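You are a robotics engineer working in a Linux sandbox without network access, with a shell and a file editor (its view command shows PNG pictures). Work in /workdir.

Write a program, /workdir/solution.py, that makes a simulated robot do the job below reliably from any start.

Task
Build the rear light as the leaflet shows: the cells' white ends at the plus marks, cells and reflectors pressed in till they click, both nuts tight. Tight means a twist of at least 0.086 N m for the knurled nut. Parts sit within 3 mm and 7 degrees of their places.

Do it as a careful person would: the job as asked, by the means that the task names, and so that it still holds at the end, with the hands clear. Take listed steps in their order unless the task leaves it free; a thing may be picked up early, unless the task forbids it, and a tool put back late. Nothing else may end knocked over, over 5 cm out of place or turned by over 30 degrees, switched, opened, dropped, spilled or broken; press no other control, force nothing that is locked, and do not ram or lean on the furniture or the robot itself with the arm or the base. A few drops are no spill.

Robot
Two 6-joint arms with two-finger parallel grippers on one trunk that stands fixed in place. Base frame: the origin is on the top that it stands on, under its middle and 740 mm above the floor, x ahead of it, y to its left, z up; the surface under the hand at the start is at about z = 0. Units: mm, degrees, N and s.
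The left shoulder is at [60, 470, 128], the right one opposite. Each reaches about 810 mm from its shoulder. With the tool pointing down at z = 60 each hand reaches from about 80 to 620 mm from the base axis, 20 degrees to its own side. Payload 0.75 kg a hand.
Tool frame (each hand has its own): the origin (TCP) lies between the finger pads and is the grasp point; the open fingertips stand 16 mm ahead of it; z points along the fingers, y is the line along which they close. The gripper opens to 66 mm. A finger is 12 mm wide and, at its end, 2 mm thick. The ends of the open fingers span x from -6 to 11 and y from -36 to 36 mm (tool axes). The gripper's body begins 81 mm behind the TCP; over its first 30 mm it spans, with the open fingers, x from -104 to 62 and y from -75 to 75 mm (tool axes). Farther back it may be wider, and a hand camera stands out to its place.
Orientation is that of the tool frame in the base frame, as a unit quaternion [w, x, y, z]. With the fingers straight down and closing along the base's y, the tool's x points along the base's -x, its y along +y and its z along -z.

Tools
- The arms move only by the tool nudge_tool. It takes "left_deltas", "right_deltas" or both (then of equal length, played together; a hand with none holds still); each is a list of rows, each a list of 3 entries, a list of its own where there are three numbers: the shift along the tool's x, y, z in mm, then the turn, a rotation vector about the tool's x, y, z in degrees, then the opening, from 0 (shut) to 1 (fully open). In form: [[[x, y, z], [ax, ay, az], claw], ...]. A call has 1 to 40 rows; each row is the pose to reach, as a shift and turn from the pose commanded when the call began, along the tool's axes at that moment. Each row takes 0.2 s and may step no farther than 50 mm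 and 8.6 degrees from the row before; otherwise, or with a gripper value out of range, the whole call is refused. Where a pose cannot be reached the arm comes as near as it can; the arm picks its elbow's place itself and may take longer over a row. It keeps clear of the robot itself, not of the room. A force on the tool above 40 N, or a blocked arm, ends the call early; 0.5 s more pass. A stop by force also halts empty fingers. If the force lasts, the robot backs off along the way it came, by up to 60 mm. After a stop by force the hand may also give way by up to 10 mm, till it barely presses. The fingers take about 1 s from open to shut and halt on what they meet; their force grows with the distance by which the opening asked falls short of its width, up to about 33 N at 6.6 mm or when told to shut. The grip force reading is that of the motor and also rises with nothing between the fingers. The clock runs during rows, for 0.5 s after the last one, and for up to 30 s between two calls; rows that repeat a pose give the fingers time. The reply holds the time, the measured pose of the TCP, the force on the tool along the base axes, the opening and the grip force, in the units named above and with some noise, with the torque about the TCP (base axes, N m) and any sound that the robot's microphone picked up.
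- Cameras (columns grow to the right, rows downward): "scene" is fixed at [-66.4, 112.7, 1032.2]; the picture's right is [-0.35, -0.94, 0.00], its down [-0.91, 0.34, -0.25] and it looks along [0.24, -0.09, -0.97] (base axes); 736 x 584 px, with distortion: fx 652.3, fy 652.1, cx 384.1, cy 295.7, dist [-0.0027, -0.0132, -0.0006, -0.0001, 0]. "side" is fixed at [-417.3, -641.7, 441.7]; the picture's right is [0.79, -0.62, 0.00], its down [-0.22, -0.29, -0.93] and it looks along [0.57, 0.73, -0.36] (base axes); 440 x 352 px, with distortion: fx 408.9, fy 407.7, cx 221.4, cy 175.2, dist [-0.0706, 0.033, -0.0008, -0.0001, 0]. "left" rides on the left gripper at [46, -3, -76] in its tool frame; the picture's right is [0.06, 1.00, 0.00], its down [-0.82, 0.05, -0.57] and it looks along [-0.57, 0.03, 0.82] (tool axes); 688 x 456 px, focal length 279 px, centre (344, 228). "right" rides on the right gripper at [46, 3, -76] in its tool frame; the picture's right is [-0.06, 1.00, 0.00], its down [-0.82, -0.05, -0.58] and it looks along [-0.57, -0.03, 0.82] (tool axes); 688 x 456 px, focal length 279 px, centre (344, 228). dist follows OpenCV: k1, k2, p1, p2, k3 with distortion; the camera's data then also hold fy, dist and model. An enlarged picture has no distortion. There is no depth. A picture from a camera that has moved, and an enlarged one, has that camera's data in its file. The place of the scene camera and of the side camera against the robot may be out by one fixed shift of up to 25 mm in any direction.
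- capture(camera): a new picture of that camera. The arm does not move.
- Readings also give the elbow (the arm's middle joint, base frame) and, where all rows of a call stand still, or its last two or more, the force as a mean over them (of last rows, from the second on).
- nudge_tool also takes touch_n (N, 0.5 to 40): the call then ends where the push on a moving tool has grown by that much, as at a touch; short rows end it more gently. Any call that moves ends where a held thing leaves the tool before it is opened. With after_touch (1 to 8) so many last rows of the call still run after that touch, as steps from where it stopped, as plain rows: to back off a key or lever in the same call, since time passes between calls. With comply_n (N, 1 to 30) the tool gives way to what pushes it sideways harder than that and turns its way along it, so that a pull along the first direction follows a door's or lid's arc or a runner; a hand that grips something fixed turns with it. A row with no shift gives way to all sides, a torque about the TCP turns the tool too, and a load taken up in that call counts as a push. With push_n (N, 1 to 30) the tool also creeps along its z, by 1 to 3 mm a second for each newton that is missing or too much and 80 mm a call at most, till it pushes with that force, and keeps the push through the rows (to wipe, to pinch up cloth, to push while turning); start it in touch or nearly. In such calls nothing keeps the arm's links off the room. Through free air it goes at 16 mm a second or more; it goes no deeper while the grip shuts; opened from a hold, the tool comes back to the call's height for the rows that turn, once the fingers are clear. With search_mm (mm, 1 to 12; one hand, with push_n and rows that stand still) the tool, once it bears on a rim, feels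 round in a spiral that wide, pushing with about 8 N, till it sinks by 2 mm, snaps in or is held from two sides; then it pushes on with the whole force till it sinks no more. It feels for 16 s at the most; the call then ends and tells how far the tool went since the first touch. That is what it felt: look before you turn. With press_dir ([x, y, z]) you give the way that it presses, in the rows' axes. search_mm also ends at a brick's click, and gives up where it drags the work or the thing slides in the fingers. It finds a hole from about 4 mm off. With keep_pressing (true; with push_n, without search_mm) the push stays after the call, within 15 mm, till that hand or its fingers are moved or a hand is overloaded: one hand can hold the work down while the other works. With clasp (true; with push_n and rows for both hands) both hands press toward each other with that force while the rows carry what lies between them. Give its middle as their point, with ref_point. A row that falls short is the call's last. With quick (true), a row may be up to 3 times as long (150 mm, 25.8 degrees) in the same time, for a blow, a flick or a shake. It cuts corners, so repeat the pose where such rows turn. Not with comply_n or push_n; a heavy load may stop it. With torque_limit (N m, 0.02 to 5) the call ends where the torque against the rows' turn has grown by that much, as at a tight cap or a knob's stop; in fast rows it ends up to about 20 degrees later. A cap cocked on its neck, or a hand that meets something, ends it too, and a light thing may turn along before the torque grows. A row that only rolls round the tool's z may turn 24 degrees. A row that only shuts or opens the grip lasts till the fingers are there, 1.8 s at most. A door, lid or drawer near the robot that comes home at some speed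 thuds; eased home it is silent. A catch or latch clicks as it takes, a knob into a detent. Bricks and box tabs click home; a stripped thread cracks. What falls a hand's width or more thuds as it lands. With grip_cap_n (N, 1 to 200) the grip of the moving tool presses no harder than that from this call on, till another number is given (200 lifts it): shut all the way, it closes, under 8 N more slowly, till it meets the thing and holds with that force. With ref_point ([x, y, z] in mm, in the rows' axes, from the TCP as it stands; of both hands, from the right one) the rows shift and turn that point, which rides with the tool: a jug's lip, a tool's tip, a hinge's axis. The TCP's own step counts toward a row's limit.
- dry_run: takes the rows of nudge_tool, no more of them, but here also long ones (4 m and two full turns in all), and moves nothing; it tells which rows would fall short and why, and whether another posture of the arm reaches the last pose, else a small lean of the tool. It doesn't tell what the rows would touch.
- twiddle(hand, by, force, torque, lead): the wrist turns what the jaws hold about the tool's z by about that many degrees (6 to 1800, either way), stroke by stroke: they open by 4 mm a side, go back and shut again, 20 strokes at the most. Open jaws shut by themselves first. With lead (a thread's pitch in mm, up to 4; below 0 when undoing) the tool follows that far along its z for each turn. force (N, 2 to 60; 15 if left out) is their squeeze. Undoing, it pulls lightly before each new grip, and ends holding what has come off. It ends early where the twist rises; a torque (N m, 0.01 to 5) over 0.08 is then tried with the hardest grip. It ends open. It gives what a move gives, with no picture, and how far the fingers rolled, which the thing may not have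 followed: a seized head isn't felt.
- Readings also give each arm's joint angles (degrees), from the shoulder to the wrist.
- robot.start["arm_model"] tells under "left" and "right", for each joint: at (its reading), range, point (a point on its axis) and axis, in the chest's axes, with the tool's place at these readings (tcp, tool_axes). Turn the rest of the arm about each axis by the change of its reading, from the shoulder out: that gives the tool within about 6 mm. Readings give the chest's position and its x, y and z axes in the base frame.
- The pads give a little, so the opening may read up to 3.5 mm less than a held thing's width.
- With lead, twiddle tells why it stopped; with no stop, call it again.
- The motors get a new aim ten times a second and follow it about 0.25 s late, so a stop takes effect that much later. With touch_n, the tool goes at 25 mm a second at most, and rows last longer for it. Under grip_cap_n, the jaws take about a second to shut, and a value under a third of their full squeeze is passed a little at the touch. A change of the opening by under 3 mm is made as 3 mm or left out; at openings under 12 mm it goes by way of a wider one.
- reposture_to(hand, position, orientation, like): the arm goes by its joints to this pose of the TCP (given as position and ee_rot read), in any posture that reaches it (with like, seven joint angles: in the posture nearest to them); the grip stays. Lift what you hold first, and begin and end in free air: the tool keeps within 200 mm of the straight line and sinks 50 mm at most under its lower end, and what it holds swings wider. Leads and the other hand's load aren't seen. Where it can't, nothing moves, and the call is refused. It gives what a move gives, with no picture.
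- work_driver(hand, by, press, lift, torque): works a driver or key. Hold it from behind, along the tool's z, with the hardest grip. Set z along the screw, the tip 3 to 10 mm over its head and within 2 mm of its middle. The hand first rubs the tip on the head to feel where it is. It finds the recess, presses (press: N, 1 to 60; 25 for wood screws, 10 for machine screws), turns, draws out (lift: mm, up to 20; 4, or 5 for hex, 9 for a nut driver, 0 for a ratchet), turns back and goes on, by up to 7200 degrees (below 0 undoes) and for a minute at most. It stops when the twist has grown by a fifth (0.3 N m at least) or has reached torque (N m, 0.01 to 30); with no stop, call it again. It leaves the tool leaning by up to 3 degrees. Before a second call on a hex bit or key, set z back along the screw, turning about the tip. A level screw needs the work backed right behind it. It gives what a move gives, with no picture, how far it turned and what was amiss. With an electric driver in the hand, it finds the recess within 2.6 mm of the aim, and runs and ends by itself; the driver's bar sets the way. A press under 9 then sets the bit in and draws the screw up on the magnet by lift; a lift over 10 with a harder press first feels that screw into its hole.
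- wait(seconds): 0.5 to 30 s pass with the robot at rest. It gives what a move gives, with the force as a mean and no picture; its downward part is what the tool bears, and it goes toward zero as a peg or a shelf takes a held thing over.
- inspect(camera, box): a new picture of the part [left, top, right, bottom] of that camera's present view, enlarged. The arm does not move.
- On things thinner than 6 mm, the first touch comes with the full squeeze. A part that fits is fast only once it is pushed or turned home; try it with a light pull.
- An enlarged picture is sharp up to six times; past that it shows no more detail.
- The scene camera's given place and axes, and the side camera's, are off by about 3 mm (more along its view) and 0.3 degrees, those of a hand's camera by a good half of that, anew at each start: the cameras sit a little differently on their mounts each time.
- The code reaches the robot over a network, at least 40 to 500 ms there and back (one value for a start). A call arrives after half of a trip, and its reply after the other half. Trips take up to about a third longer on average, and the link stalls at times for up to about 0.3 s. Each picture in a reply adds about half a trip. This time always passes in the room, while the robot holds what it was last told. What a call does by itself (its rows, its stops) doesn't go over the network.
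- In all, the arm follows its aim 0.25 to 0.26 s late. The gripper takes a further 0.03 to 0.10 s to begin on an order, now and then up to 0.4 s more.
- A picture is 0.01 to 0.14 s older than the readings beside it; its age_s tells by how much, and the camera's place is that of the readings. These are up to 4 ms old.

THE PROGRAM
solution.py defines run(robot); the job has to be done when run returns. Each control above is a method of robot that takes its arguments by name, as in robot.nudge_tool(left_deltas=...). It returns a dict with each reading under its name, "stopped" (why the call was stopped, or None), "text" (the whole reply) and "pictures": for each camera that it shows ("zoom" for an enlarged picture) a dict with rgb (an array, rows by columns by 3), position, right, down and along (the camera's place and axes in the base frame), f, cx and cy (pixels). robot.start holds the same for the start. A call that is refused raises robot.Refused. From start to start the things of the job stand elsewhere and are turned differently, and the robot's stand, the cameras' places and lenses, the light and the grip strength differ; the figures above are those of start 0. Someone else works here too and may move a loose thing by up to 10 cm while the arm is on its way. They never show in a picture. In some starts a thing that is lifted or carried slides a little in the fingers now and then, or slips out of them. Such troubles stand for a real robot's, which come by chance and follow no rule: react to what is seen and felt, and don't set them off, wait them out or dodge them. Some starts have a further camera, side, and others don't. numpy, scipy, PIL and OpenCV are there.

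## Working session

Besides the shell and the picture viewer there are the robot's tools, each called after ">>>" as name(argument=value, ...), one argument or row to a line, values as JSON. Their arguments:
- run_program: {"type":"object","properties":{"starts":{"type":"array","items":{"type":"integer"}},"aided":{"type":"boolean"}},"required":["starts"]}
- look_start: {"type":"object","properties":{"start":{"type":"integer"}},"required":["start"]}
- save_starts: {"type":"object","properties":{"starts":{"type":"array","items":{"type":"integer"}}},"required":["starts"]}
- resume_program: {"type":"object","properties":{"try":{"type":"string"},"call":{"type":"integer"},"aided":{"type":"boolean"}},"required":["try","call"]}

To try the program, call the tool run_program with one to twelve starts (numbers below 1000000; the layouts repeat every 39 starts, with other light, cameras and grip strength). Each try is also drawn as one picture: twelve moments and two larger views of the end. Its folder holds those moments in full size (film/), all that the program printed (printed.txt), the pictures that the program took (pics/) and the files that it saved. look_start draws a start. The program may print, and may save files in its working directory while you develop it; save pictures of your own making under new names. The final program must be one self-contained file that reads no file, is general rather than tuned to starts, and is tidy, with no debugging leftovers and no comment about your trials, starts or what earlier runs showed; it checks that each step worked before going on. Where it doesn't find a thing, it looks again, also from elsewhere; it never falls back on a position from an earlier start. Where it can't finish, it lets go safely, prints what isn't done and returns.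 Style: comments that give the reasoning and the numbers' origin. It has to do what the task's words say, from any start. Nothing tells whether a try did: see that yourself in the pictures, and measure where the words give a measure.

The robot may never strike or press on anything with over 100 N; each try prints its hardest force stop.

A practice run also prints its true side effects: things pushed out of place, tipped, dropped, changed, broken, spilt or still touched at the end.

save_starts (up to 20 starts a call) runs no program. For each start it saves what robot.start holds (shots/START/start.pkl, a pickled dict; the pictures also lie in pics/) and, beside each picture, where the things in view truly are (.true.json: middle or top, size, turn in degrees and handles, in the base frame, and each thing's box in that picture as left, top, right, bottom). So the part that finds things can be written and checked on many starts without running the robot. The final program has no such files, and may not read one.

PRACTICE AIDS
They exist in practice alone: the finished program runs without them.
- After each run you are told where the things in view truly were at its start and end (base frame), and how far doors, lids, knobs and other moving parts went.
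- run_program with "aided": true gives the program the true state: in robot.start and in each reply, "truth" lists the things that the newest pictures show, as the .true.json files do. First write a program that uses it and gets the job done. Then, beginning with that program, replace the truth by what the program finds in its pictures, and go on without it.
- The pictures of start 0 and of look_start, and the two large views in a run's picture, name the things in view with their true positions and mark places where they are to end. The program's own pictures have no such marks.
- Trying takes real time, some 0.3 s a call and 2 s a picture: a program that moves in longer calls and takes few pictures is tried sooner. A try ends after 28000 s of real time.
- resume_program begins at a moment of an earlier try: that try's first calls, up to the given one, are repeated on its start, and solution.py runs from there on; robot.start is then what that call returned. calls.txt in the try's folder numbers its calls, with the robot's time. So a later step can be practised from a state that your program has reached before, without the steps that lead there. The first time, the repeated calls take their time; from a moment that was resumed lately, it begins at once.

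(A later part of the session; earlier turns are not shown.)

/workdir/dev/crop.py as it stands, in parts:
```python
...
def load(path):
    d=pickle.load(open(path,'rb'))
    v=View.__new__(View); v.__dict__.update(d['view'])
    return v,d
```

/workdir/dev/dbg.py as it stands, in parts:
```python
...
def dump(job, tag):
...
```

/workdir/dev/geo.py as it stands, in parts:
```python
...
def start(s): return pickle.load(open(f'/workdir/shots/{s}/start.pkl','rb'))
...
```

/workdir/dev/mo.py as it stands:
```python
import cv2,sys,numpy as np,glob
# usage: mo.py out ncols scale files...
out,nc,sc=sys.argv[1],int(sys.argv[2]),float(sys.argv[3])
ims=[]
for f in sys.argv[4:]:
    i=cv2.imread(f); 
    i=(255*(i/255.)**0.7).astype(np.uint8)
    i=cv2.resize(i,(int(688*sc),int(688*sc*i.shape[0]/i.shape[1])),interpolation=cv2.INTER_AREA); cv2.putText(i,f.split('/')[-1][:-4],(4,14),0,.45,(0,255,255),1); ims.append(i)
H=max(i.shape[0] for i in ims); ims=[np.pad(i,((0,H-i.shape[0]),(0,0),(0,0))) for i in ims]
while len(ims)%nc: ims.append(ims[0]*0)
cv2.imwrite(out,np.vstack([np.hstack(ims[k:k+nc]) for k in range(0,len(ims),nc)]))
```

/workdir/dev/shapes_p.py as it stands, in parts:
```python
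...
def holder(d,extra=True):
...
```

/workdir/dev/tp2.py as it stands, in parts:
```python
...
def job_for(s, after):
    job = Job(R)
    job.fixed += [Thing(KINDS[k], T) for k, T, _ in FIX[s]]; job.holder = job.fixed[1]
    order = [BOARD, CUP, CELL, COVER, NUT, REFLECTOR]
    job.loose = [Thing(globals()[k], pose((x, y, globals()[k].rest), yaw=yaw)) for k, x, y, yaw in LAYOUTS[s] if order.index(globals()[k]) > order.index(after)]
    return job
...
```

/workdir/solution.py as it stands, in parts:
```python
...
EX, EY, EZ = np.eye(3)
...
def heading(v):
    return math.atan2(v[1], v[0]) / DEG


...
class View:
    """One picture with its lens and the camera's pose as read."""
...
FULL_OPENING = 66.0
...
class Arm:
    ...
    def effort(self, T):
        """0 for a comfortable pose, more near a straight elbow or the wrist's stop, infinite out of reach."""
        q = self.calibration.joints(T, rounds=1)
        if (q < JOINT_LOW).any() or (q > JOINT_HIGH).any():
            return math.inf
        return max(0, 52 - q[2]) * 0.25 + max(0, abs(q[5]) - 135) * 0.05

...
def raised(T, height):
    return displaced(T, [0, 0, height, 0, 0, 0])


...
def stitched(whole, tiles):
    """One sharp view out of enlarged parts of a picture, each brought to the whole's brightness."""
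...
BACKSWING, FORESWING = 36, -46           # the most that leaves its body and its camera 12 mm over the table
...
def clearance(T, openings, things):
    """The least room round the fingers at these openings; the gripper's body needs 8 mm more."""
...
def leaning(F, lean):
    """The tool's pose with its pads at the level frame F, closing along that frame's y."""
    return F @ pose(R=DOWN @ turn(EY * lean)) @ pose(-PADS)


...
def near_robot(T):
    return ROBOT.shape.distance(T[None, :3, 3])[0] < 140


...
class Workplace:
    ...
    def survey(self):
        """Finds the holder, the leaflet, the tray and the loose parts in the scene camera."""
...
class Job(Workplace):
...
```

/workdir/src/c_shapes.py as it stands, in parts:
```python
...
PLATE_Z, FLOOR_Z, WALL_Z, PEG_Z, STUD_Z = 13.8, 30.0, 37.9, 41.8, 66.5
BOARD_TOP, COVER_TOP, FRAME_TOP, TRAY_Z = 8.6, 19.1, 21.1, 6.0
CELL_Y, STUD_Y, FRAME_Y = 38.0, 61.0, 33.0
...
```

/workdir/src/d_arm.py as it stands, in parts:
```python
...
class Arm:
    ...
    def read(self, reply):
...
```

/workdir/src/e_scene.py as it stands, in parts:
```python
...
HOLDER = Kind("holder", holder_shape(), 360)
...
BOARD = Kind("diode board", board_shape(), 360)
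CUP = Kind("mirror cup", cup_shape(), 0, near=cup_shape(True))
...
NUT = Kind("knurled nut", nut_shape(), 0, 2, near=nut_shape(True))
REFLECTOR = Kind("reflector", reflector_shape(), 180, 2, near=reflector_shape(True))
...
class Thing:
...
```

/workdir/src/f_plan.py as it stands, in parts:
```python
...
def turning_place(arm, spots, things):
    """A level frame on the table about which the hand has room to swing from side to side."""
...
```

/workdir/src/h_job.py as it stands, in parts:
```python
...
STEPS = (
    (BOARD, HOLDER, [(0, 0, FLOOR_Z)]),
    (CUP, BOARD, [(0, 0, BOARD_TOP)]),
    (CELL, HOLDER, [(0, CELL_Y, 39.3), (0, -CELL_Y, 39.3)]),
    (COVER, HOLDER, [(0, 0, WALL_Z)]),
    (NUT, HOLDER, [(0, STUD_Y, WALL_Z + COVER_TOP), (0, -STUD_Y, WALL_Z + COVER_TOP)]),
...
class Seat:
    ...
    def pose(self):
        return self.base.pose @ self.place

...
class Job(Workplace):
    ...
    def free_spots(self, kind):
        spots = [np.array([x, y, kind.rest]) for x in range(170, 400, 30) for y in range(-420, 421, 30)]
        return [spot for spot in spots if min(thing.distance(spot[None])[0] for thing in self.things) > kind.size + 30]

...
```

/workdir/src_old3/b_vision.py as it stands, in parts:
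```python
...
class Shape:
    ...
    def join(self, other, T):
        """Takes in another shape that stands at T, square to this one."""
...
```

```bash
cd /workdir && cat src/d_arm.py
```

```text
# ----------------------------------------------------------------------------------------
# The arms. The joints run from the shoulder to the wrist's roll; side is 1 (left) or -1.
# ----------------------------------------------------------------------------------------
UPPER_ARM, FOREARM, HAND = np.array([60.0, 0, 300]), 300.0, 199.6       # from start["arm_model"]
JOINT_LOW = np.array([-170, -100, 28, -170, 8, -168])       # a little inside the joints' ranges,
JOINT_HIGH = np.array([170, 68, 170, 170, 122, 168])        # and clear of a straight elbow or wrist
STIFFNESS = np.array([0.75, 4.6, 4.0, 0.18, 0.65, 0.18])    # N m a degree: torque reading against deflection
FULL_OPENING = 66.0
DOWN = np.diag([-1.0, 1, -1])


class Trouble(Exception):
    """A step did not go as it should."""


def shoulder(side):
    return np.array([60.0, 470 * side, 128])


def chain(q, side):
    """The tool's pose, and its twist per degree of each joint."""
    R, at = np.eye(3), shoulder(side)
    axes, points = [], []
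    links = (0 * EZ, UPPER_ARM, FOREARM * EZ, 0 * EZ, 0 * EZ, HAND * EZ)
    for angle, axis, link in zip(q, (-side * EZ, EY, EY, -side * EZ, EY, -side * EZ), links):
        axes.append(R @ axis)
        points.append(at)
        R = R @ turn(axis * angle)
        at = at + R @ link
    return pose(at, R), np.c_[np.cross(axes, at - np.array(points)) * DEG, axes].T


def joints_for(T, side):
    """The joints for a tool pose, elbow up. Out of reach, the elbow comes out straight."""
    wrist = T[:3, 3] - HAND * T[:3, 2] - shoulder(side)
    upper, kink = norm(UPPER_ARM), heading(UPPER_ARM[::-2])
    bend = math.acos(np.clip((wrist @ wrist - upper ** 2 - FOREARM ** 2) / (2 * upper * FOREARM), -1, 1))
    lean = heading((wrist[2], norm(wrist[:2])))
    lean -= heading((upper + FOREARM * math.cos(bend), FOREARM * math.sin(bend)))
    W = (turn(EZ * heading(wrist)) @ turn(EY * (lean + bend / DEG))).T @ T[:3, :3]
    return np.array([-side * heading(wrist), lean - kink, kink + bend / DEG, -side * heading(W[:2, 2]),
                     angle_between(W[:, 2], EZ), -side * heading((-W[2, 0], W[2, 1]))])


def camera_mount(side):
    """The hand camera in the tool's frame, as the robot's data have it."""
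    axes = [[.0599 * side, .9982, 0], [-.8168, .049 * side, -.5748], [-.5737, .0344 * side, .8183]]
    return pose((46.5, -2.75 * side, -76.1), Rotation.from_matrix(np.transpose(axes)).as_matrix())


class Calibration:
    """Where the fingers truly are for given joint readings, learnt from sightings of the holder.

    The unknowns are each joint's zero, the shift and tilt of the arm's foot, and the shift and
    tilt of the fingers on the wrist.
    """
    SPREAD = np.array([1.5, 1, 1, 3, 2.5, 2.5, 12, 12, 3, 0.25, 0.25, 0.4, 0.3, 0.7, 0.15, 0.15])
    FLOOR = np.diag([0.2, 0.2, 0.2, 0.05, 0.05, 0.05]) ** 2        # what this model leaves unexplained

    def __init__(self, side):
        self.side = side
        self.values = np.zeros(len(self.SPREAD))
        self.covariance = np.diag(self.SPREAD ** 2)
        self.sightings = []

    def predict(self, q):
        """The tool's true pose, and its twist per unit of each unknown."""
        v = self.values
        middle = pose((250, 0, 0))           # the foot tilts about the middle of the work
        foot = displaced(middle, np.r_[v[6:11], 0]) @ inverse(middle)
        T, J = chain(q + v[:6], self.side)
        T = foot @ T @ pose(v[11:14], turn(np.r_[v[14:], 0]))
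        moves = [freedom(frame, (1, 1, 1), (1, 1, 0), T[:3, 3]) for frame in (middle, T)]
        return T, np.c_[J, moves[0], moves[1]]

    def joints(self, T, rounds=3):
        q = joints_for(T, self.side) - self.values[:6]
        for _ in range(rounds):
            model = chain(q + self.values[:6], self.side)[0]
            q = joints_for(model @ inverse(self.predict(q)[0]) @ T, self.side) - self.values[:6]
        return np.r_[q[:5], wrap(q[5])]

    def learn(self, q, T, covariance):
        self.sightings.append((q, T, np.linalg.inv(covariance + self.FLOOR)))
        for _ in range(2):
            H, b = np.diag(self.SPREAD ** -2.0), -self.values / self.SPREAD ** 2
            for joints, seen, weight in self.sightings:
                expected, J = self.predict(joints)
                miss = gap(seen, expected)
                weight = weight / max(1.0, miss @ weight @ miss / 40) if seen is not T else weight
                H, b = H + J.T @ weight @ J, b + J.T @ weight @ miss
            self.covariance = np.linalg.inv(H)
            self.values = self.values + self.covariance @ b


class Arm:
    """Moves one arm's fingers to true poses, in spite of its soft, sticking joints."""

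    def __init__(self, robot, name):
        self.robot, self.name = robot, name
        self.side = 1 if name == "left" else -1
        self.calibration = Calibration(self.side)
        self.mount, self.lens, self.offsets = camera_mount(self.side), None, []
        self.load = self.held = None         # what the fingers hold, and its pose in the tool's frame
        self.clicked = False
        self.read(robot.start)
        self.command, self.in_step = self.q.copy(), False
        self.claw = min(self.opening / FULL_OPENING, 1.0)
        self.learnt_lag = np.zeros((2, 6))

    def read(self, reply):
        # The angles come rounded to 0.1 degrees, about 1 mm at the tool; its position is finer.
        q = np.delete(reply[self.name + "_joint angles"], 2)
        T, J = chain(q, self.side)
        miss = np.array(reply[self.name + "_position"]) - T[:3, 3]
        self.q = q + np.linalg.solve(J[:3].T @ J[:3] + 3 * np.eye(6), J[:3].T @ miss)
        self.opening = float(reply[self.name + "_opening"])
        self.force = np.array(reply.get(self.name + "_mean force", reply[self.name + "_ft_force"]))
        for sound in re.findall(r"\b(snap|click|pop)\b", reply["text"]):
            self.clicked = sound != "pop"    # a pop is a push fit that comes apart again
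        self.reply = reply

    @property
    def tool(self):
        return self.calibration.predict(self.q)[0]

    @property
    def camera(self):
        return self.tool @ self.mount

    @property
    def swing(self):
        """The lean of the hand, about the line that the fingers close along, at which the load is level."""
        return heading((-self.held[2, 2], self.held[0, 2]))

    def effort(self, T):
        """0 for a comfortable pose, more near a straight elbow or the wrist's stop, infinite out of reach."""
        q = self.calibration.joints(T, rounds=1)
        if (q < JOINT_LOW).any() or (q > JOINT_HIGH).any():
            return math.inf
        return max(0, 52 - q[2]) * 0.25 + max(0, abs(q[5]) - 135) * 0.05

    def is_over(self, T):
        """Whether the tool stands roughly over T, and is turned roughly like it."""
        off = gap(T, self.tool)
        return norm(off[:2]) < 60 and norm(off[3:]) < 50

    def within_reach(self, T):
        """T, drawn toward the shoulder as far as the elbow needs."""
        toward = np.r_[unit(shoulder(self.side)[:2] - T[:2, 3]), 0, 0, 0, 0]
        for _ in range(30):
            if self.calibration.joints(T, rounds=1)[2] > JOINT_LOW[2]:
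                break
            T = displaced(T, toward * 6)
        return T

    def lag(self, q):
        """How far the joints stop from their command when they come rising (row 0) or falling."""
        reach = norm((chain(q, self.side)[0] @ [0, 0, -HAND, 1])[:2] - shoulder(self.side)[:2])
        return np.array([[-0.15, 0.3, 0.05, -0.2, -0.2, -0.25], [0.15, reach / 260, 0.95, 0.2, 0.2, 0.25]])

    def way_through(self, joints, step, turn_step):
        """Poses on straight lines from the first of these joint angles through the others.
        The tool turns as the joints do."""
        poses = []
        for last, q in zip(joints, joints[1:]):
            a, b = chain(last, self.side)[0], chain(q, self.side)[0]
            turning = np.abs([[-1, 0, 0, 0, 0, 1], [0, 0, 0, 1, 0, 0], [0, 1, 1, 0, 1, 0]] @ (q - last)).sum()
            count = max(1, math.ceil(norm(b[:3, 3] - a[:3, 3]) / step), math.ceil(turning / turn_step))
            for t in np.arange(1, count + 1) / count:
                R = chain(last + t * (q - last), self.side)[0][:3, :3]
                poses.append(pose(a[:3, 3] + t * (b[:3, 3] - a[:3, 3]), R))
        return poses

    def rows(self, start, poses):
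        rows, last = [], 0 * EZ
        for T in poses:
            move = inverse(start) @ T
            vector = turn_vector(move[:3, :3])       # past half a turn it has to count on, not flip
            last = min(vector, vector - 360 * unit(vector), key=lambda v: norm(v - last))
            rows.append([move[:3, 3].tolist(), last.tolist(), self.claw])
        return {self.name + "_deltas": rows}

    def allows(self, *poses):
        """Whether the robot, which keeps clear of itself, would come down to the last of these poses."""
        way = self.way_through([self.command, *map(self.calibration.joints, poses)], 150, 30)[-40:]
        reply = self.robot.dry_run(**self.rows(chain(self.command, self.side)[0], way))
        short = reply.get(self.name + " hand would fall short", "").split("(")[0]
        return str(len(way)) not in re.findall(r"\d+", short)

    def send(self, commands, opening=None, step=25.0, turn_step=7.5, hold=0, **options):
        """Plays the way through these joint commands. The hand gives way to side loads of 30 N, well under
        the robot's stop, and in this mode it also follows the rows most closely."""
        self.claw = self.claw if opening is None else float(np.clip(opening / FULL_OPENING, 0, 1))
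        start = chain(self.command, self.side)[0]
        poses = self.way_through([self.command, *commands], step, turn_step)
        poses += poses[-1:] * hold
        self.command = commands[-1]
        while poses:
            part, poses = poses[:40], poses[40:]
            self.read(self.robot.nudge_tool(**self.rows(start, part), comply_n=30, **options))
            if self.reply["stopped"]:
                self.lose_step()
                raise Trouble(self.reply["stopped"])
            start = part[-1]
        if "short" in self.reply["text"]:
            self.lose_step()
        self.in_step &= norm(self.force) < 25        # beyond that it may have given way

    def set_fingers(self, opening, **options):
        self.send([self.command], opening, **options)

    def grips(self, width):
        """Whether the shut fingers have something of this width between them. The pads give by up to 3.5 mm."""
        return -4 < self.opening - width < 2

    @property
    def roll(self):
        """The wrist's angle, clockwise from the middle of its range."""
        return -self.side * self.q[5]

    def roll_to(self, angle, pace=23.0, **options):
        """Turns the wrist alone, by pace degrees a row."""
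        self.send([np.r_[self.command[:5], -self.side * angle]], turn_step=pace, **options)

    def lose_step(self):
        """The robot has set its command itself; take it to lie amid the joints' play."""
        self.command, self.in_step = self.q - self.lag(self.q).mean(0), False

    def get_in_step(self):
        """Rows count from the last command, so that has to be known. For free air only."""
        T = self.within_reach(chain(self.command, self.side)[0])       # rows alone may not unbend a straight elbow
        self.command = self.command + wrap(joints_for(T, self.side) - self.command)
        self.read(self.robot.reposture_to(
            hand=self.name, position=T[:3, 3].tolist(), like=np.insert(self.command, 2, 0).tolist(),
            orientation=np.roll(Rotation.from_matrix(T[:3, :3]).as_quat(), 1).tolist()))
        self.in_step = True

    def go(self, *poses, **options):
        """Through these true poses, each joint's command set ahead by what that joint will lag.

        A joint that turns back has its play taken up first. The shoulder's 2 degrees of it would
        let the hand dip by 20 mm.
        """
        commands, last, command = [], self.q, self.command
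        for T in self.way_through([self.q, *map(self.calibration.joints, poses)], 70, 20):
            q = last + wrap(joints_for(T, self.side) - last)
            falling, moving = (q < last).astype(int), np.abs(q - last) > 0.035
            lag = (self.lag(q) + self.learnt_lag)[falling, range(6)]
            ready = np.where(moving, last - lag, command)
            commands += [ready] * int(np.abs(ready - command).max() > 0.7)
            command, last = np.where(moving, q - lag, command), np.where(moving, q, last)
            commands.append(command)
        self.send(commands, **options)
        self.learnt_lag[falling, range(6)] += np.clip(self.q - q, -0.5, 0.5) * moving
        self.learnt_lag = np.clip(self.learnt_lag, -0.7, 0.7)

    def sunk(self, command, depth):
        """The command moved straight down, with everything else about it left as it is."""
        T = chain(command, self.side)[0]
        J = chain(self.q + self.calibration.values[:6], self.side)[1]
        way = chain(self.q, self.side)[1] @ np.linalg.solve(J, [0, 0, -depth, 0, 0, 0])
        return command + wrap(joints_for(displaced(T, np.r_[way[:3], 0, 0, 0]), self.side) - command)

    def braced(self):
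        """The command with the shoulder's play taken up. A slack shoulder yields to the first touch,
        and the elbow then shoves the hand sideways."""
        command = self.command.copy()
        command[1] = max(command[1], self.q[1] - self.lag(self.q)[0, 1] - 0.3)
        return command

    def wound(self, force):
        """How far the joints' commands must lead for the fingertips to exert this force.

        A command that merely lies deeper would also shove sideways and tip the hand.
        """
        T, J = chain(self.q + self.calibration.values[:6], self.side)
        return J.T @ np.r_[np.divide(force, DEG), np.cross(TIP_Z * T[:3, 2], force)] / 1000 / STIFFNESS

    def lower(self, T, most):
        """Sinks to T. Where it is held up, it pushes ever harder, till something clicks or the push
        has grown to most. Gives the height that is left."""
        command, start = self.braced(), self.tool[2, 3]
        push, moving, self.clicked = 0, True, False
        for _ in range(30):
            height = self.tool[2, 3]
            if height - T[2, 3] < 0.6 or self.clicked or norm(self.force) > 34:      # the robot stops at 40 N
                break
            # Up to 7 N, it may be nothing but a sticking joint that holds the hand up.
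            if not moving and push >= most + 9 * (self.force[2] < 7):
                break
            depth = np.clip(height - T[2, 3], 1, 6) * moving
            push += 3 * (not moving)
            self.send([self.sunk(command, start - height + depth) + self.wound(-push * EZ)], step=4, hold=1)
            moving = height - self.tool[2, 3] > max(0.5 * depth, 0.8)
        return self.tool[2, 3] - T[2, 3]

    def relax(self, depth=0.0):
        """Takes all strain off the joints, so that the hand neither jumps when the fingers let go
        nor sags, by more than depth, when it is shaken."""
        self.send([self.sunk(self.q - self.lag(self.q).mean(0), depth)], step=5)

    def lift(self, height):
        self.go(raised(self.tool, height), step=6)

    def miss(self, T, points):
        """How far some points of the tool are from where T has them: sideways, upward, and the angle."""
        now = self.tool
        off = np.atleast_2d(carry(now, points) - carry(T, points))
        return np.linalg.norm(off[:, :2], axis=1).max(), off[:, 2].mean(), norm(gap(now, T)[3:])

    def come_down(self, T, points, tolerance, tries=6):
        """Lowers the tool through free air to T, till the points are within tolerance of their plumb lines.

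        The joints stick when they turn back, so each correction goes with a step down. The last step
        corrects nothing: it shows that the tool will go on straight.
        """
        if not self.in_step:
            self.get_in_step()
        for attempt in range(tries):
            allowed = tolerance * (1 + 0.2 * attempt)
            self.go(raised(T, 16), raised(T, 12), step=8)
            for height in (9, 6, 3):
                aside, _, angle = self.miss(T, points)
                if aside < 0.7 * allowed and angle < 0.8:
                    break
                self.go(raised(T, height))
            self.send([self.sunk(self.braced(), self.miss(T, points)[1])], step=5)
            aside, above, angle = self.miss(T, points)
            if aside < allowed and angle < 1.3 and abs(above) < 2.2:
                return True
        return False

    def look(self, points=None):
        """A picture from the hand's camera, enlarged to show these points (camera's frame) if any."""
        if points is None:
            picture = self.robot.capture(camera=self.name)["pictures"][self.name]
        else:
            pixels, size = self.lens.project(points), self.lens.size
            share = np.clip(((np.ptp(pixels, axis=0) + 50) / size).max(), 0.36, 1)
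            corner = np.clip((pixels.min(0) + pixels.max(0) - share * size) / 2, 0, size * (1 - share))
            box = [int(v) for v in (*corner, *(corner + share * size))]
            picture = self.robot.inspect(camera=self.name, box=box)["pictures"]["zoom"]
        view = View(picture, [carry(inverse(self.mount), o) for o in finger_outlines(self.opening)])
        # The camera's place tells how the arm has crept since the last reading, but the two differ
        # by a fixed amount of up to 1 mm as well.
        self.offsets.append(gap(view.pose, chain(self.q, self.side)[0] @ camera_mount(self.side)))
        T = displaced(view.pose, -np.median(self.offsets, axis=0)) @ inverse(camera_mount(self.side))
        self.q = self.q + wrap(joints_for(T, self.side) - self.q)
        return view

    def find_mount(self):
        """The camera sits a little off its place; the edges of the open fingers tell how."""
        self.lens = View(self.robot.capture(camera=self.name)["pictures"][self.name])
        seen = inverse(camera_mount(self.side))
        free = freedom(np.eye(4), (1.5, 1.5, 2), (0.15, 0.15, 0.15), seen[:3, 3])
        fit = search(fingers_shape(self.opening), seen, self.lens, free)
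        if fit.share > 0.6:
            self.mount = inverse(fit.pose)
        return fit.share > 0.6

    def sight(self, view, shape, T, play=None, others=()):
        """Fits a shape that is expected at T and learns from it where the arm is. play holds the twists
        (camera's frame) by which the thing itself may be off. Gives the fit."""
        tool, J = self.calibration.predict(self.q)
        camera = tool @ self.mount
        seen = inverse(camera) @ T
        effect = -freedom(inverse(camera) @ pose(tool[:3, 3]), (1, 1, 1), (1, 1, 1), seen[:3, 3])
        doubt = np.linalg.cholesky(J @ self.calibration.covariance @ J.T + 4 * Calibration.FLOOR)
        play = np.zeros((6, 1)) if play is None else play
        fit = search(shape, seen, view, np.c_[effect @ doubt, play], others)
        if fit.share > 0.45 and fit.count > 30:
            back = np.linalg.inv(effect)
            self.calibration.learn(self.q.copy(), displaced(tool, back @ gap(fit.pose, seen)),
                                   back @ (fit.covariance + play @ play.T) @ back.T)
        return fit


def raised(T, height):
    return displaced(T, [0, 0, height, 0, 0, 0])
```

```bash
cd /workdir && ls -t dev | head -40; cat dev/dbg.py | head -120; ls shots | wc -l; ls runs/061_start143/pics | tail -22
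```

```text
solution_v13.py
ov11.py
a.png
x_right.py
ov10.py
x_nut.py
b.png
precover.py
solution_v12.py
x_elbow.py
ov9.py
ovp.pkl
ovs.pkl
ov8.py
tp2.py
fixed39.pkl
tp1.py
ov7.py
ov6.py
crop.py
ov5.py
dbg.py
ed2.py
ov4.py
ov3.py
ed1.py
ov2.py
ov1.py
x_look.py
x_drop.py
solution_v11.py
sum.sh
plantest.py
layouts.py
near.py
res.py
pl2.py
rf.py
m.png
sv2.py


# ---------------- development only ----------------
import pickle, time, builtins, traceback
np.set_printoptions(linewidth=200, suppress=True, precision=2)
DBG = dict(n=0, save=True, verbose=1, calls=0, keep=True, log=[], t0=time.time())
KINDS = {w.name: w for k in (HOLDER, TRAY, LEAFLET, ROBOT, *PARTS) for w in k.ways}
class Proxy:
    def __init__(self, robot): self._r = robot; self.start = robot.start; self.Refused = robot.Refused
    def __getattr__(self, name):
        f = getattr(self._r, name)
        def call(**kw):
            r = f(**kw); DBG["calls"] += 1
            if "truth" in r: DBG["truth"] = r["truth"]
            if name == "dry_run" and "every row" not in r["text"] and DBG["verbose"] > 1: print("   dry", r["text"][:200])
            return r
        return call
def overlay(shape, T, view, others=()):
    img = (255 * (view.rgb[:, :, ::-1] / 255.) ** .7).astype(np.uint8)
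    img[view.clear == 0, 2] = np.maximum(img[view.clear == 0, 2], 60)
    places, pixels, normals, tones = visible_edges(shape, T, view, others)
    if len(places):
        o, q = find_edges(view, pixels, normals, tones, 2)
        for p, a, b in zip(pixels, o, q):
            cv2.circle(img, tuple(np.round(p * 8).astype(int)), 8, (0, 255, 0) if abs(a) < 1.2 and b > .25 else (255, 0, 255), -1, cv2.LINE_AA, 3)
    return img
_search = search
def search(shape, T, view, free, others=()):
    fit = _search(shape, T, view, free, others); views = [view]
    import sys
    who = sys._getframe(1).f_code.co_name
    if who == "sight": who = sys._getframe(2).f_code.co_name
    if who != "find":
        name = next((k.name.split()[-1] for k in KINDS.values() if k.shape is shape or k.near is shape), "other")
        DBG["n"] += 1
        if DBG["verbose"]: print(f"   [{DBG['n']}] {who} {name} share {fit.share:.2f} n {fit.count} strain {fit.strain:.1f} moved {gap(fit.pose, T)}")
        if DBG["save"]:
            img = overlay(shape, fit.pose, views[0], others)
            cv2.putText(img, f"{DBG['n']} {who} {name} {fit.share:.2f}", (4, 30), 0, .6, (0, 255, 255), 1)
            cv2.imwrite(f"fit{DBG['n']:03d}.jpg", img)
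            v = views[0]
            if DBG.get("keep"): pickle.dump(dict(n=DBG["n"], who=who, name=name, pose=fit.pose, prior=T, free=free, share=fit.share, f=v.f, centre=v.centre, cam=v.pose, png=cv2.imencode(".png", np.dstack([v.rgb, v.clear]))[1], others=[(o.boxes, w) for o, w in others], opening=DBG.get("opening"), boxes=list(shape.boxes)), open(f"fit{DBG['n']:03d}.pkl", "wb"))
    return fit
_read = Arm.read
def read(self, reply):
    _read(self, reply); DBG["opening"] = self.opening; DBG["t"] = reply.get("time")
    extra = [l for l in reply.get("text", "").split("\n") if l and not l.startswith(("left_", "right_", "time", "chest", "left joints allow", "right joints allow", "stops so far"))]
    if reply is not self.robot.start and (extra or reply.get("stopped")): print("   t", reply["time"], "call", DBG["calls"], "REPLY", " / ".join(extra)[:300] or reply.get("stopped"))
    if hasattr(self, "command"): DBG["log"].append((DBG["calls"], self.name, self.in_step, self.command.copy(), self.q.copy(), self.force.copy(), np.array(reply[self.name + "_torque"]), self.opening))
Arm.read = read
_come = Arm.come_down
def come_down(self, T, point, tolerance, tries=6):
    n = DBG["calls"]; ok = _come(self, T, point, tolerance, tries)
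    print(f"   come_down {ok} calls {DBG['calls'] - n} miss", np.array(self.miss(T, point)))
    return ok
Arm.come_down = come_down
def rel(T):
    g = inverse(DBG["job"].holder.pose) @ T
    return np.r_[g[:3, 3], g[:2, 2] / DEG, heading(g[:3, 0])]
_send = Arm.send
def send(self, *a, **kw):
    import sys
    f = sys._getframe(1)
    _send(self, *a, **kw)
    if f.f_code.co_name == "lower" and DBG["verbose"]:
        T = inverse(DBG["job"].holder.pose) @ self.tool @ (self.held if self.load else pose(TIP_Z * EZ, DOWN))
        print(f"      lower d {f.f_locals['depth']:.1f} push {f.f_locals['push']}:", "part" if self.load else "tips", T[:3, 3], "tilt", T[:2, 2] / DEG, "yaw %.1f" % heading(T[:3, 0]), "F", self.force, "open", self.opening)
Arm.send = send
def dump(job, tag):
    things = job.things + [a.load for a in job.arms if a.load and a.load not in job.things]
    ix = lambda t: None if t is None else next(i for i, x in enumerate(things) if x is t)
    st = dict(calls=DBG["calls"], n=DBG["n"], things=[(t.kind.name, t.pose, t.quality) for t in things], fixed=list(map(ix, job.fixed)), fitted=list(map(ix, job.fitted)), loose=list(map(ix, job.loose)),
              holder=ix(job.holder), scene_camera=job.scene_camera, busy=job.busy and job.busy.name, surveyed=job.surveyed, missed=job.missed,
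              seats={k.name: [(ix(s.base), s.place[:3, 3], ix(s.part), s.clicked, s.done) for s in v] for k, v in job.seats.items()},
              arms=[dict(cal=a.calibration.__dict__, load=ix(a.load), **{k: getattr(a, k) for k in ("mount", "offsets", "held", "command", "in_step", "claw", "learnt_lag", "q", "opening", "force")}) for a in job.arms])
    pickle.dump(st, open(f"state{DBG['calls']:04d}.pkl", "wb"))
    pickle.dump(DBG["log"], open("log.pkl", "wb"))
def restore(job, path):
    st = pickle.load(open(path, "rb")); DBG["calls"] = st["calls"]; DBG["n"] = st["n"]
    things = [Thing(KINDS[k], T, q) for k, T, q in st["things"]]; get = lambda i: None if i is None else things[i]
    job.fixed, job.fitted, job.loose = ([things[i] for i in st[k]] for k in ("fixed", "fitted", "loose"))
    job.holder, job.scene_camera, job.surveyed, job.missed = get(st["holder"]), st["scene_camera"], st["surveyed"], st["missed"]
    for k, v in st["seats"].items():
        job.seats[KINDS[k]] = []
        for base, place, part, clicked, done in v:
            s = Seat(KINDS[k], things[base], place); s.part, s.clicked, s.done = get(part), clicked, done; job.seats[KINDS[k]].append(s)
    for a, d in zip(job.arms, st["arms"]):
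        a.calibration.__dict__.update(d.pop("cal")); a.load = get(d.pop("load")); a.__dict__.update(d)
        a.lens = View(job.robot.capture(camera=a.name)["pictures"][a.name])
        if a.name == st["busy"]: job.busy = a
def traced(cls, name, save=False, after=None):
    f = getattr(cls, name)
    def g(self, *a, **kw):
        what = " ".join(x.kind.name + (str(x.pose[:2, 3].round()) if hasattr(x, "pose") else "") if hasattr(x, "kind") else x.name for x in a if hasattr(x, "kind") or hasattr(x, "name"))
        print(f"== {name} {what} | call {DBG['calls']} t {DBG.get('t')} real {time.time() - DBG['t0']:.0f}")
        if save and self.holder: dump(self, name)
        r = f(self, *a, **kw)
        if after: after(self, r, *a)
        return r
    setattr(cls, name, g)
traced(Job, "step", True); traced(Job, "put_in", True); traced(Job, "make_fast", True); traced(Job, "set_aside"); traced(Job, "turn_over"); traced(Job, "pick_up", after=lambda job, r, part, plan: print("   swing", round(plan.arm.swing), "open", plan.arm.opening)); traced(Job, "put_down", after=lambda job, r, arm, T: print("   down", r.pose[:3, 3], "tilt", round(angle_between(r.pose[:3, 2], EZ)))); traced(Job, "press_home"); traced(Job, "tighten"); traced(Job, "screw", after=lambda job, r, *a: print("   turned", r)); traced(Job, "recover"); traced(Workplace, "sweep"); traced(Workplace, "calibrate")
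traced(Job, "take", after=lambda job, arm, *a: print("   held", arm.name, arm.held[:3, 3], "lean", round(angle_between(arm.tool[:3, 2], -EZ)), "open", arm.opening))
traced(Job, "inspect_seat", after=lambda job, r, seat: print("   seat", rel(seat.part.pose), "offset", np.array(seat.offset()), *[(t["centre"], t["yaw"], t["tilt"]) for t in DBG.get("truth", []) if seat.kind.name in t["name"] and norm(np.array(t["centre"][:2]) - seat.pose[:2, 3]) < 25]))
traced(Workplace, "survey", after=lambda job, r: print("   ", [(t.kind.name[:8], t.pose[:3, 3].round().tolist(), round(float(t.quality), 2)) for t in job.things[1:]]))
def build(self):
    for kind, carrier, places in STEPS:
        base = next(thing for thing in self.things if thing.kind is carrier)
        seats = self.seats.setdefault(kind, [Seat(kind, base, place) for place in places])
        while not all(seat.done for seat in seats):
            if not self.persist(self.step, seats): return
Job.build = build
_init = Job.__init__
def init(self, robot):
    _init(self, robot); DBG["job"] = self
    if DBG.get("resume"): restore(self, DBG["resume"]); self.get_ready = lambda: None
Job.__init__ = init
_run = run
def run(robot):
    try: _run(Proxy(robot))
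    finally:
40
498_zoom.json
498_zoom.png
508_scene.json
508_scene.png
509_zoom.json
509_zoom.png
510_zoom.json
510_zoom.png
511_zoom.json
511_zoom.png
512_zoom.json
512_zoom.png
513_zoom.json
513_zoom.png
514_zoom.json
514_zoom.png
518_left.json
518_left.png
519_zoom.json
519_zoom.png
534_zoom.json
534_zoom.png
```

```bash
cd /workdir && cat dev/tp2.py; cat dev/tp1.py | head -40; sed -n '/^class Thing/,/^def /p' solution.py | head -40; grep -n "TRAY\b" solution.py | head
```

```text
__name__ = "x"
exec(open('solution.py').read()); exec(open('dev/layouts.py').read())
import pickle, time
FIX = pickle.load(open('dev/fixed39.pkl','rb'))
KINDS = {k.name: k for k in (HOLDER, TRAY, LEAFLET, ROBOT, *PARTS)}
class R: start = pickle.load(open('shots/0/start.pkl','rb'))
def job_for(s, after):
    job = Job(R)
    job.fixed += [Thing(KINDS[k], T) for k, T, _ in FIX[s]]; job.holder = job.fixed[1]
    order = [BOARD, CUP, CELL, COVER, NUT, REFLECTOR]
    job.loose = [Thing(globals()[k], pose((x, y, globals()[k].rest), yaw=yaw)) for k, x, y, yaw in LAYOUTS[s] if order.index(globals()[k]) > order.index(after)]
    return job
if True:
  for kind in (BOARD, CUP):
    out = []; t0 = time.time()
    for s in range(39):
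        job = job_for(s, kind); row = ""
        for arm in job.arms:
            try: F = turning_place(arm, job.free_spots(kind), job.things); row += "+"
            except Trouble: row += "-"
        out.append(row)
    print(kind.name, " ".join(out), round((time.time() - t0) / 78, 1))
__name__ = "x"
exec(open('solution.py').read()); exec(open('dev/layouts.py').read())
import pickle, multiprocessing as mp
def one(s):
    st = pickle.load(open(f'shots/{s}/start.pkl','rb')); v = View(st["pictures"]["scene"])
    f = find(HOLDER, v, v.pose, area=np.array([[60, -200], [440, 200]]), height=15, tries=2)
    T = f[0].pose; cam = raised(v.pose, -T[2,3])
    ths = [Thing(HOLDER, pose((*T[:2, 3], 0), yaw=heading(T[:3, 0])), f[0].quality)]
    for kind in (LEAFLET, TRAY):
        g = find(kind, v, cam, ths)
        if g and g[0].quality > 0.45: ths.append(g[0])
    return s, [(t.kind.name, t.pose, t.quality) for t in ths]
r = dict(map(one, range(39)))
pickle.dump(r, open('dev/fixed39.pkl','wb'))
print([ (s, [round(float(q),1) for _,_,q in r[s]]) for s in r if len(r[s])<3 or min(q for _,_,q in r[s])<0.55])
class Thing:
    def __init__(self, kind, T, quality=1.0):
        self.kind, self.pose, self.quality = kind, T, quality

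    @property
    def top(self):
        return max(carry(self.pose, centre)[2] + np.abs(self.pose[2, :3]) @ half
                   for centre, half in self.kind.shape.boxes)

    def distance(self, points):
        return self.kind.shape.distance(carry(inverse(self.pose), points))

    def covers(self, point, eye):
        """Whether the point lies in this thing, or behind it as seen from eye."""
        point, eye = carry(inverse(self.pose), [point, eye])
        shape = self.kind.shape
        return shape.distance(point[None])[0] < 1 or shape.hides(point[None], eye, 0)[0]


def occluders(things, camera):
1073:TRAY = Kind("tray", tray_shape(), 180)
1185:                thing.covers(middle, camera[:3, 3]) for thing in known if thing.kind is not TRAY):
1498:        for kind in (LEAFLET, *PARTS, TRAY, *(kind.fallen for kind in PARTS if kind.fallen)):
1504:            if tray.kind is TRAY and tray.distance(at_height(part.pose, 3)[None, :3, 3])[0] < 0:
```

```bash
cd /workdir && python3 dev/mo.py dev/a.png 2 0.8 runs/061_start143/pics/508_scene.png runs/061_start143/pics/518_left.png runs/061_start143/pics/519_zoom.png runs/061_start143/pics/534_zoom.png
```

```text
(no output)
```

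View /workdir/dev/a.png

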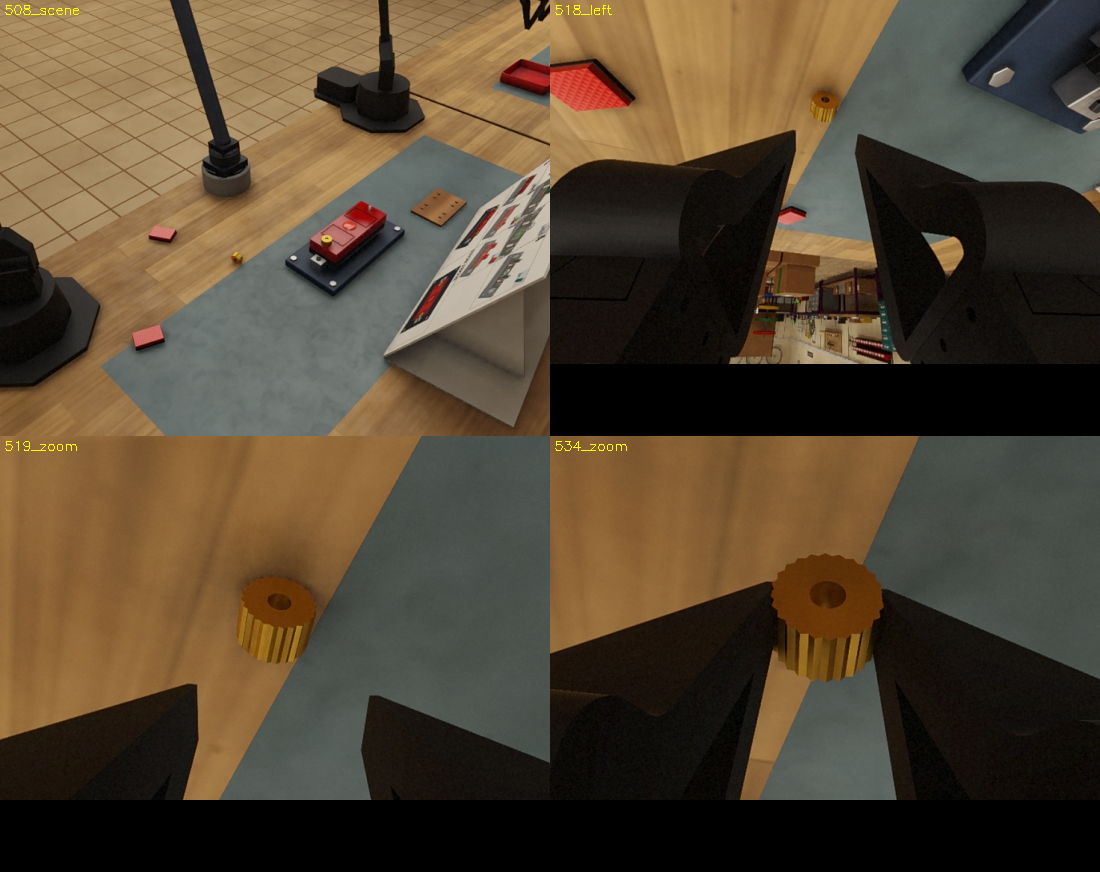

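```bash
cd /workdir && cat > dev/tp3.py <<'E'
exec(open('dev/tp2.py').read().split("if True:")[0])
for kind in (BOARD, CUP, NUT, REFLECTOR):
    out = []; t0 = time.time()
    for s in range(39):
        job = job_for(s, kind); row = ""
        for arm in job.arms:
            try: F = turning_place(arm, job.free_spots(kind.fallen), job.things); row += "+"
            except Trouble: row += "-"
        out.append(f"{s}{row}" if "-" in row else "")
    print(kind.name, " ".join(filter(None, out)), round((time.time() - t0) / 78, 1))
job = job_for(26, NUT)
print([(t.kind.name, t.pose[:3,3].round().tolist()) for t in job.things])
print(NUT.fallen.rest, NUT.fallen.size, NUT.size)
E
python3 dev/tp3.py
```

```text
Still running in the background as job /tmp/bash_jobs.1000/1c486a8b61f2 (pid 15957).
```

```bash
cd /workdir && cat /tmp/bash_jobs.1000/1c486a8b61f2/stdout /tmp/bash_jobs.1000/1c486a8b61f2/stderr
```

```text
diode board  2.2
mirror cup  3.1
knurled nut  3.9
reflector  3.6
[('robot', [0.0, 0.0, 0.0]), ('holder', [307.0, 5.0, 0.0]), ('leaflet', [-72.0, -198.0, -0.0]), ('tray', [370.0, -361.0, 0.0]), ('reflector', [37.0, -194.0, 0.0]), ('reflector', [212.0, -353.0, 0.0])]
0.0 10.3543851844445 8.800000000000002
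```

```bash
cd /workdir && sed -n '/^def scene_view/,/^def /p' solution.py | head -30; sed -n '/^def leaflet_shape/,/^def /p' solution.py; sed -n '/^def robot_shape/,/^def /p' solution.py; sed -n '/^def body_points/,/^def /p' solution.py | head -20; cat dev/ov11.py | head -30; cat runs/061_start143/pics/508_scene.json | head -c 600
```

```text
def scene_view(robot):
    """The table in the scene camera, enlarged piece by piece to about 0.6 mm a pixel."""
    whole = View(robot.capture(camera="scene")["pictures"]["scene"])
    x, y = np.meshgrid(*(np.arange(low, high + 1, 20) for low, high in TABLE.T))
    points = carry(inverse(whole.pose), np.c_[x.ravel(), y.ravel(), np.zeros(x.size)])
    pixels = whole.project(points)
    pixels = pixels[whole.shows(pixels, 0)]
    size = np.round(whole.size / np.clip(np.median(points[:, 2]) / whole.f / 0.6, 2, 5))
    low, high = pixels.min(0), pixels.max(0)
    count = np.ceil((high - low - 8) / (size - 8)).astype(int)
    tiles = []
    for left in np.linspace(low[0], high[0] - size[0], count[0]):
        for top in np.linspace(low[1], high[1] - size[1], count[1]):
            corner = np.floor([left, top])
            if ((pixels > corner + 4) & (pixels < corner + size - 4)).all(1).sum() > 8:
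                box = [int(v) for v in (*corner, *(corner + size))]
                tiles.append(View(robot.inspect(camera="scene", box=box)["pictures"]["zoom"]))
    return stitched(whole, tiles)


def resting_freedom(kind, T, shift, yaw, height, tilt):
def leaflet_shape():
    """The lower part of the leaflet's card. Its frame lies in the middle of the foot, x away from the robot."""
    shape = Shape()
    slope = np.array([math.sin(35 * DEG), 0, math.cos(35 * DEG)])
    face = np.cross(slope, EY)
    shape.line((0, -210, 2), (0, 210, 2), face, -slope, MARK, PALE, count=36)
    for s in (1, -1):
        shape.line((0, 210 * s, 2), slope * 90 + (0, 210 * s, 2), face, s * EY, MARK, PALE, count=12)
    for z in range(0, 270, 15):
        shape.solid((0.35 * z + 105, 0), 95 - 0.35 * z, 209, z, z + 15)
    return shape


def robot_shape():
def robot_shape():
    """The mast, which leans backward, and the arms' feet, about the base frame's origin."""
    shape = Shape()
    for size, top in ((52, 42), (44, 62), (34, 95)):
        shape.round_solid((0, 0), size, 0, top)
    for z in range(95, 400, 30):
        shape.solid((-0.35 * (z - 80), 0), 25, 20, z, z + 30)
    for s in (1, -1):
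        shape.round_solid((60, 470 * s), 108, 0, 22)
        shape.round_solid((60, 470 * s), 66, 0, 160)
    shape.points = np.zeros((1, 15))
    return shape


def board_shape():
def body_points():
    """The gripper's body and its camera, by the figures in the robot's description."""
    x, y = np.meshgrid(np.linspace(-104, 62, 8), np.linspace(-75, 75, 7))
    box = [np.c_[x.ravel(), y.ravel(), np.full(x.size, z)] for z in (-81, -115)]
    camera = [(x, y, z) for x, z in ((30, -78), (66, -58), (82, -80)) for y in (-22, 0, 22)]
    return np.vstack(box + [camera])

# ----------------------------------------------------------------------------------------
# The arms. The joints run from the shoulder to the wrist's roll; side is 1 (left) or -1.
# ----------------------------------------------------------------------------------------
UPPER_ARM, FOREARM, HAND = np.array([60.0, 0, 300]), 300.0, 199.6       # from start["arm_model"]
JOINT_LOW = np.array([-170, -100, 28, -170, 8, -168])       # a little inside the joints' ranges,
JOINT_HIGH = np.array([170, 68, 170, 170, 122, 168])        # and clear of a straight elbow or wrist
STIFFNESS = np.array([0.75, 4.6, 4.0, 0.18, 0.65, 0.18])    # N m a degree: torque reading against deflection
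FULL_OPENING = 66.0
DOWN = np.diag([-1.0, 1, -1])


class Trouble(Exception):
    """A step did not go as it should."""
__name__ = "x"
exec(open('dev/ov1.py').read())
import re, time
rows = []
for pr in sorted(glob.glob("runs/0[456]*/printed.txt")):
    L = re.findall(r"\[(\d+)\] measure nut share ([0-9.]+)", open(pr).read())
    for (n0, _), (n, sh) in zip(L, L[1:]):
        f = pr.replace("printed.txt", f"fit{int(n):03d}.pkl")
        if int(n) != int(n0) + 1 or not glob.glob(f): continue
        p = pickle.load(open(f, "rb"))
        if p["f"] < 400: continue
        im = cv2.imdecode(p["png"], -1)
        v = View(dict(rgb=im[..., :3].copy(), f=p["f"], cx=p["centre"][0], cy=p["centre"][1], position=p["cam"][:3, 3], right=p["cam"][:3, 0], down=p["cam"][:3, 1], along=p["cam"][:3, 2])); v.clear = im[..., 3].copy()
        T = p["prior"]; t0 = time.time()
        up = search(NUT.near, T, v, resting_freedom(NUT, T, 3, 4, .7, .5)).share
        side = max(search(NUT.fallen.near, T @ pose(yaw=y), v, resting_freedom(NUT.fallen, T @ pose(yaw=y), 3, 4, .7, .5)).share for y in NUT.fallen.yaws)
        rows.append((up, side, f[5:-4], time.time() - t0))
U = [r for r in rows if r[0] > r[1]]; S = [r for r in rows if r[0] <= r[1]]
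print(len(U), "upright: least", min(r[0] for r in U), "most side", max(r[1] for r in U), "least margin", min(r[0] - r[1] for r in U), "time", np.mean([r[3] for r in rows]))
for r in S: print("side %.2f %.2f %s" % r[:3])
{"position": [702.0, -569.5, 672.1], "right": [0.728, 0.6856, 0.0], "down": [0.4474, -0.4751, -0.7577], "along": [-0.5195, 0.5516, -0.6526], "f": 706.4, "cx": 384.1, "cy": 295.7, "fy": 706.2, "dist": [-0.0027, -0.0132, -0.0006, -0.0001, 0], "model": "radial", "age_s": 0.031}
```

```bash
cd /workdir && cat > dev/tp4.py <<'E'
__name__ = "x"
exec(open('solution.py').read())
import pickle, json, time, sys
from PIL import Image
def pic(p):
    d = json.load(open(p.replace('.png', '.json'))); d["rgb"] = np.array(Image.open(p).convert("RGB")); return d
D = 'runs/061_start143/pics/'
class R: start = pickle.load(open('shots/0/start.pkl','rb'))
def scene_view(robot):
    return stitched(View(pic(D + '508_scene.png')), [View(pic(D + f'{n}_zoom.png')) for n in range(509, 515)])
job = Job(R); job.survey()
print([(t.kind.name, t.pose[:3,3].round().tolist(), round(heading(t.pose[:3,0])), round(float(t.quality), 2)) for t in job.things])
pickle.dump([(t.kind.name, t.pose) for t in job.things], open('dev/t143.pkl', 'wb'))
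job.loose = [t for t in job.loose if t.kind is REFLECTOR]
spots = job.free_spots(NUT.fallen)
for arm in job.arms:
    rows = []
    for spot, yaw in itertools.product(spots, (60, 90, 120, -60, -90, -120)):
        F = pose(spot + 8 * EZ, yaw=yaw)
        ends = [leaning(F, lean) for lean in (BACKSWING, 0, FORESWING)]
        cost = sum(arm.effort(T) + arm.effort(raised(T, 70)) for T in ends)
        if cost < math.inf and not near_robot(F):
            rows.append((round(min(clearance(T, [FULL_OPENING], job.things) for T in ends), 1), spot[:2].tolist(), yaw, round(cost, 1)))
    print(arm.name, len(rows), sorted(rows, reverse=True)[:8])
E
timeout 500 python3 dev/tp4.py
```

```text
Traceback (most recent call last):
  File "/workdir/dev/tp4.py", line 11, in <module>
    job = Job(R); job.survey()
                  ~~~~~~~~~~^^
  File "<string>", line 1492, in survey
x.Trouble: the holder is not to be seen
```

```bash
cd /workdir && python3 - <<'E'
s = open('dev/tp4.py').read()
s = s.replace("job = Job(R); job.survey()", """job = Job(R)
import glob
first = sorted(glob.glob(D + '*_scene.png'), key=lambda p: int(p.split('/')[-1].split('_')[0]))
print(first)
n0 = int(first[1].split('/')[-1].split('_')[0]) if len(first) > 2 else 0
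late = scene_view
def scene_view(robot):
    zs = []
    for n in range(n0 + 1, n0 + 12):
        p = D + f'{n:03d}_zoom.png'
        if not glob.glob(p): break
        zs.append(View(pic(p)))
    return stitched(View(pic(D + f'{n0:03d}_scene.png')), zs)
job.survey()
print([(t.kind.name, t.pose[:3,3].round().tolist(), round(heading(t.pose[:3,0])), round(float(t.quality), 2)) for t in job.things])
job.fitted = [Thing(k, job.holder.pose @ pose(p)) for k, c, ps in STEPS[:4] for p in ps if c is HOLDER] + [Thing(CUP, job.holder.pose @ pose((0,0,FLOOR_Z + BOARD_TOP))), Thing(NUT, job.holder.pose @ pose((0, -STUD_Y if job.holder.pose[1,1] > 0 else STUD_Y, WALL_Z + COVER_TOP)))]
job.loose = []
scene_view = late
job.survey()""")
open('dev/tp4.py', 'w').write(s)
E
ls runs/061_start143/pics | grep scene.png; timeout 500 python3 dev/tp4.py
```

```text
000_scene.png
009_scene.png
508_scene.png
['runs/061_start143/pics/000_scene.png', 'runs/061_start143/pics/009_scene.png', 'runs/061_start143/pics/508_scene.png']
[('robot', [0.0, 0.0, 0.0], 0, 1.0), ('holder', [306.0, 8.0, 0.0], 0, 1.0), ('tray', [365.0, 229.0, 0.0], 0, 0.86), ('cover', [374.0, -331.0, 0.0], 157, 0.71), ('diode board', [193.0, 194.0, 0.0], 1, 0.76), ('reflector', [33.0, -198.0, 0.0], 29, 0.83), ('reflector', [209.0, -355.0, 0.0], 66, 0.7), ('cell', [256.0, 229.0, 7.0], -76, 0.7), ('cell', [225.0, 122.0, 7.0], 179, 0.62), ('knurled nut', [290.0, -133.0, 0.0], 0, 0.88), ('knurled nut', [187.0, -159.0, 0.0], 0, 0.81), ('mirror cup', [376.0, 294.0, 0.0], 0, 0.82)]
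[('robot', [0.0, 0.0, 0.0], 0, 1.0), ('holder', [306.0, 8.0, 0.0], 0, 1.0), ('leaflet', [246.0, 138.0, 0.0], 14, 0.61), ('diode board', [306.0, 8.0, 30.0], 0, 1.0), ('cell', [306.0, 46.0, 39.0], 0, 1.0), ('cell', [306.0, -30.0, 39.0], 0, 1.0), ('cover', [306.0, 8.0, 38.0], 0, 1.0), ('mirror cup', [306.0, 8.0, 39.0], 0, 1.0), ('knurled nut', [306.0, -53.0, 57.0], 0, 1.0), ('reflector', [33.0, -198.0, 0.0], 29, 0.83), ('reflector', [209.0, -355.0, 0.0], 66, 0.69), ('overturned knurled nut', [183.0, -148.0, 0.0], 108, 0.76)]
left 55 [(np.float64(-0.8), [170.0, 90.0], -90, np.float64(0.5)), (np.float64(-8.2), [170.0, 120.0], -90, np.float64(0.6)), (np.float64(-8.4), [200.0, 60.0], -90, 0.0), (np.float64(-8.4), [170.0, 180.0], -90, np.float64(0.7)), (np.float64(-8.4), [170.0, 150.0], -90, np.float64(0.7)), (np.float64(-9.6), [170.0, 240.0], -90, np.float64(0.7)), (np.float64(-14.1), [320.0, 420.0], -60, np.float64(0.5)), (np.float64(-14.1), [320.0, 420.0], -90, np.float64(0.6))]
right 318 [(np.float64(2.7), [380.0, -240.0], 60, np.float64(0.1)), (np.float64(2.7), [380.0, -240.0], -60, np.float64(0.0)), (np.float64(2.7), [380.0, -240.0], -90, np.float64(0.9)), (np.float64(2.7), [380.0, -240.0], -120, np.float64(4.8)), (np.float64(2.7), [380.0, -270.0], 120, np.float64(0.0)), (np.float64(2.7), [380.0, -270.0], 90, 0.0), (np.float64(2.7), [380.0, -270.0], 60, np.float64(0.1)), (np.float64(2.7), [380.0, -270.0], -60, np.float64(0.1))]
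```

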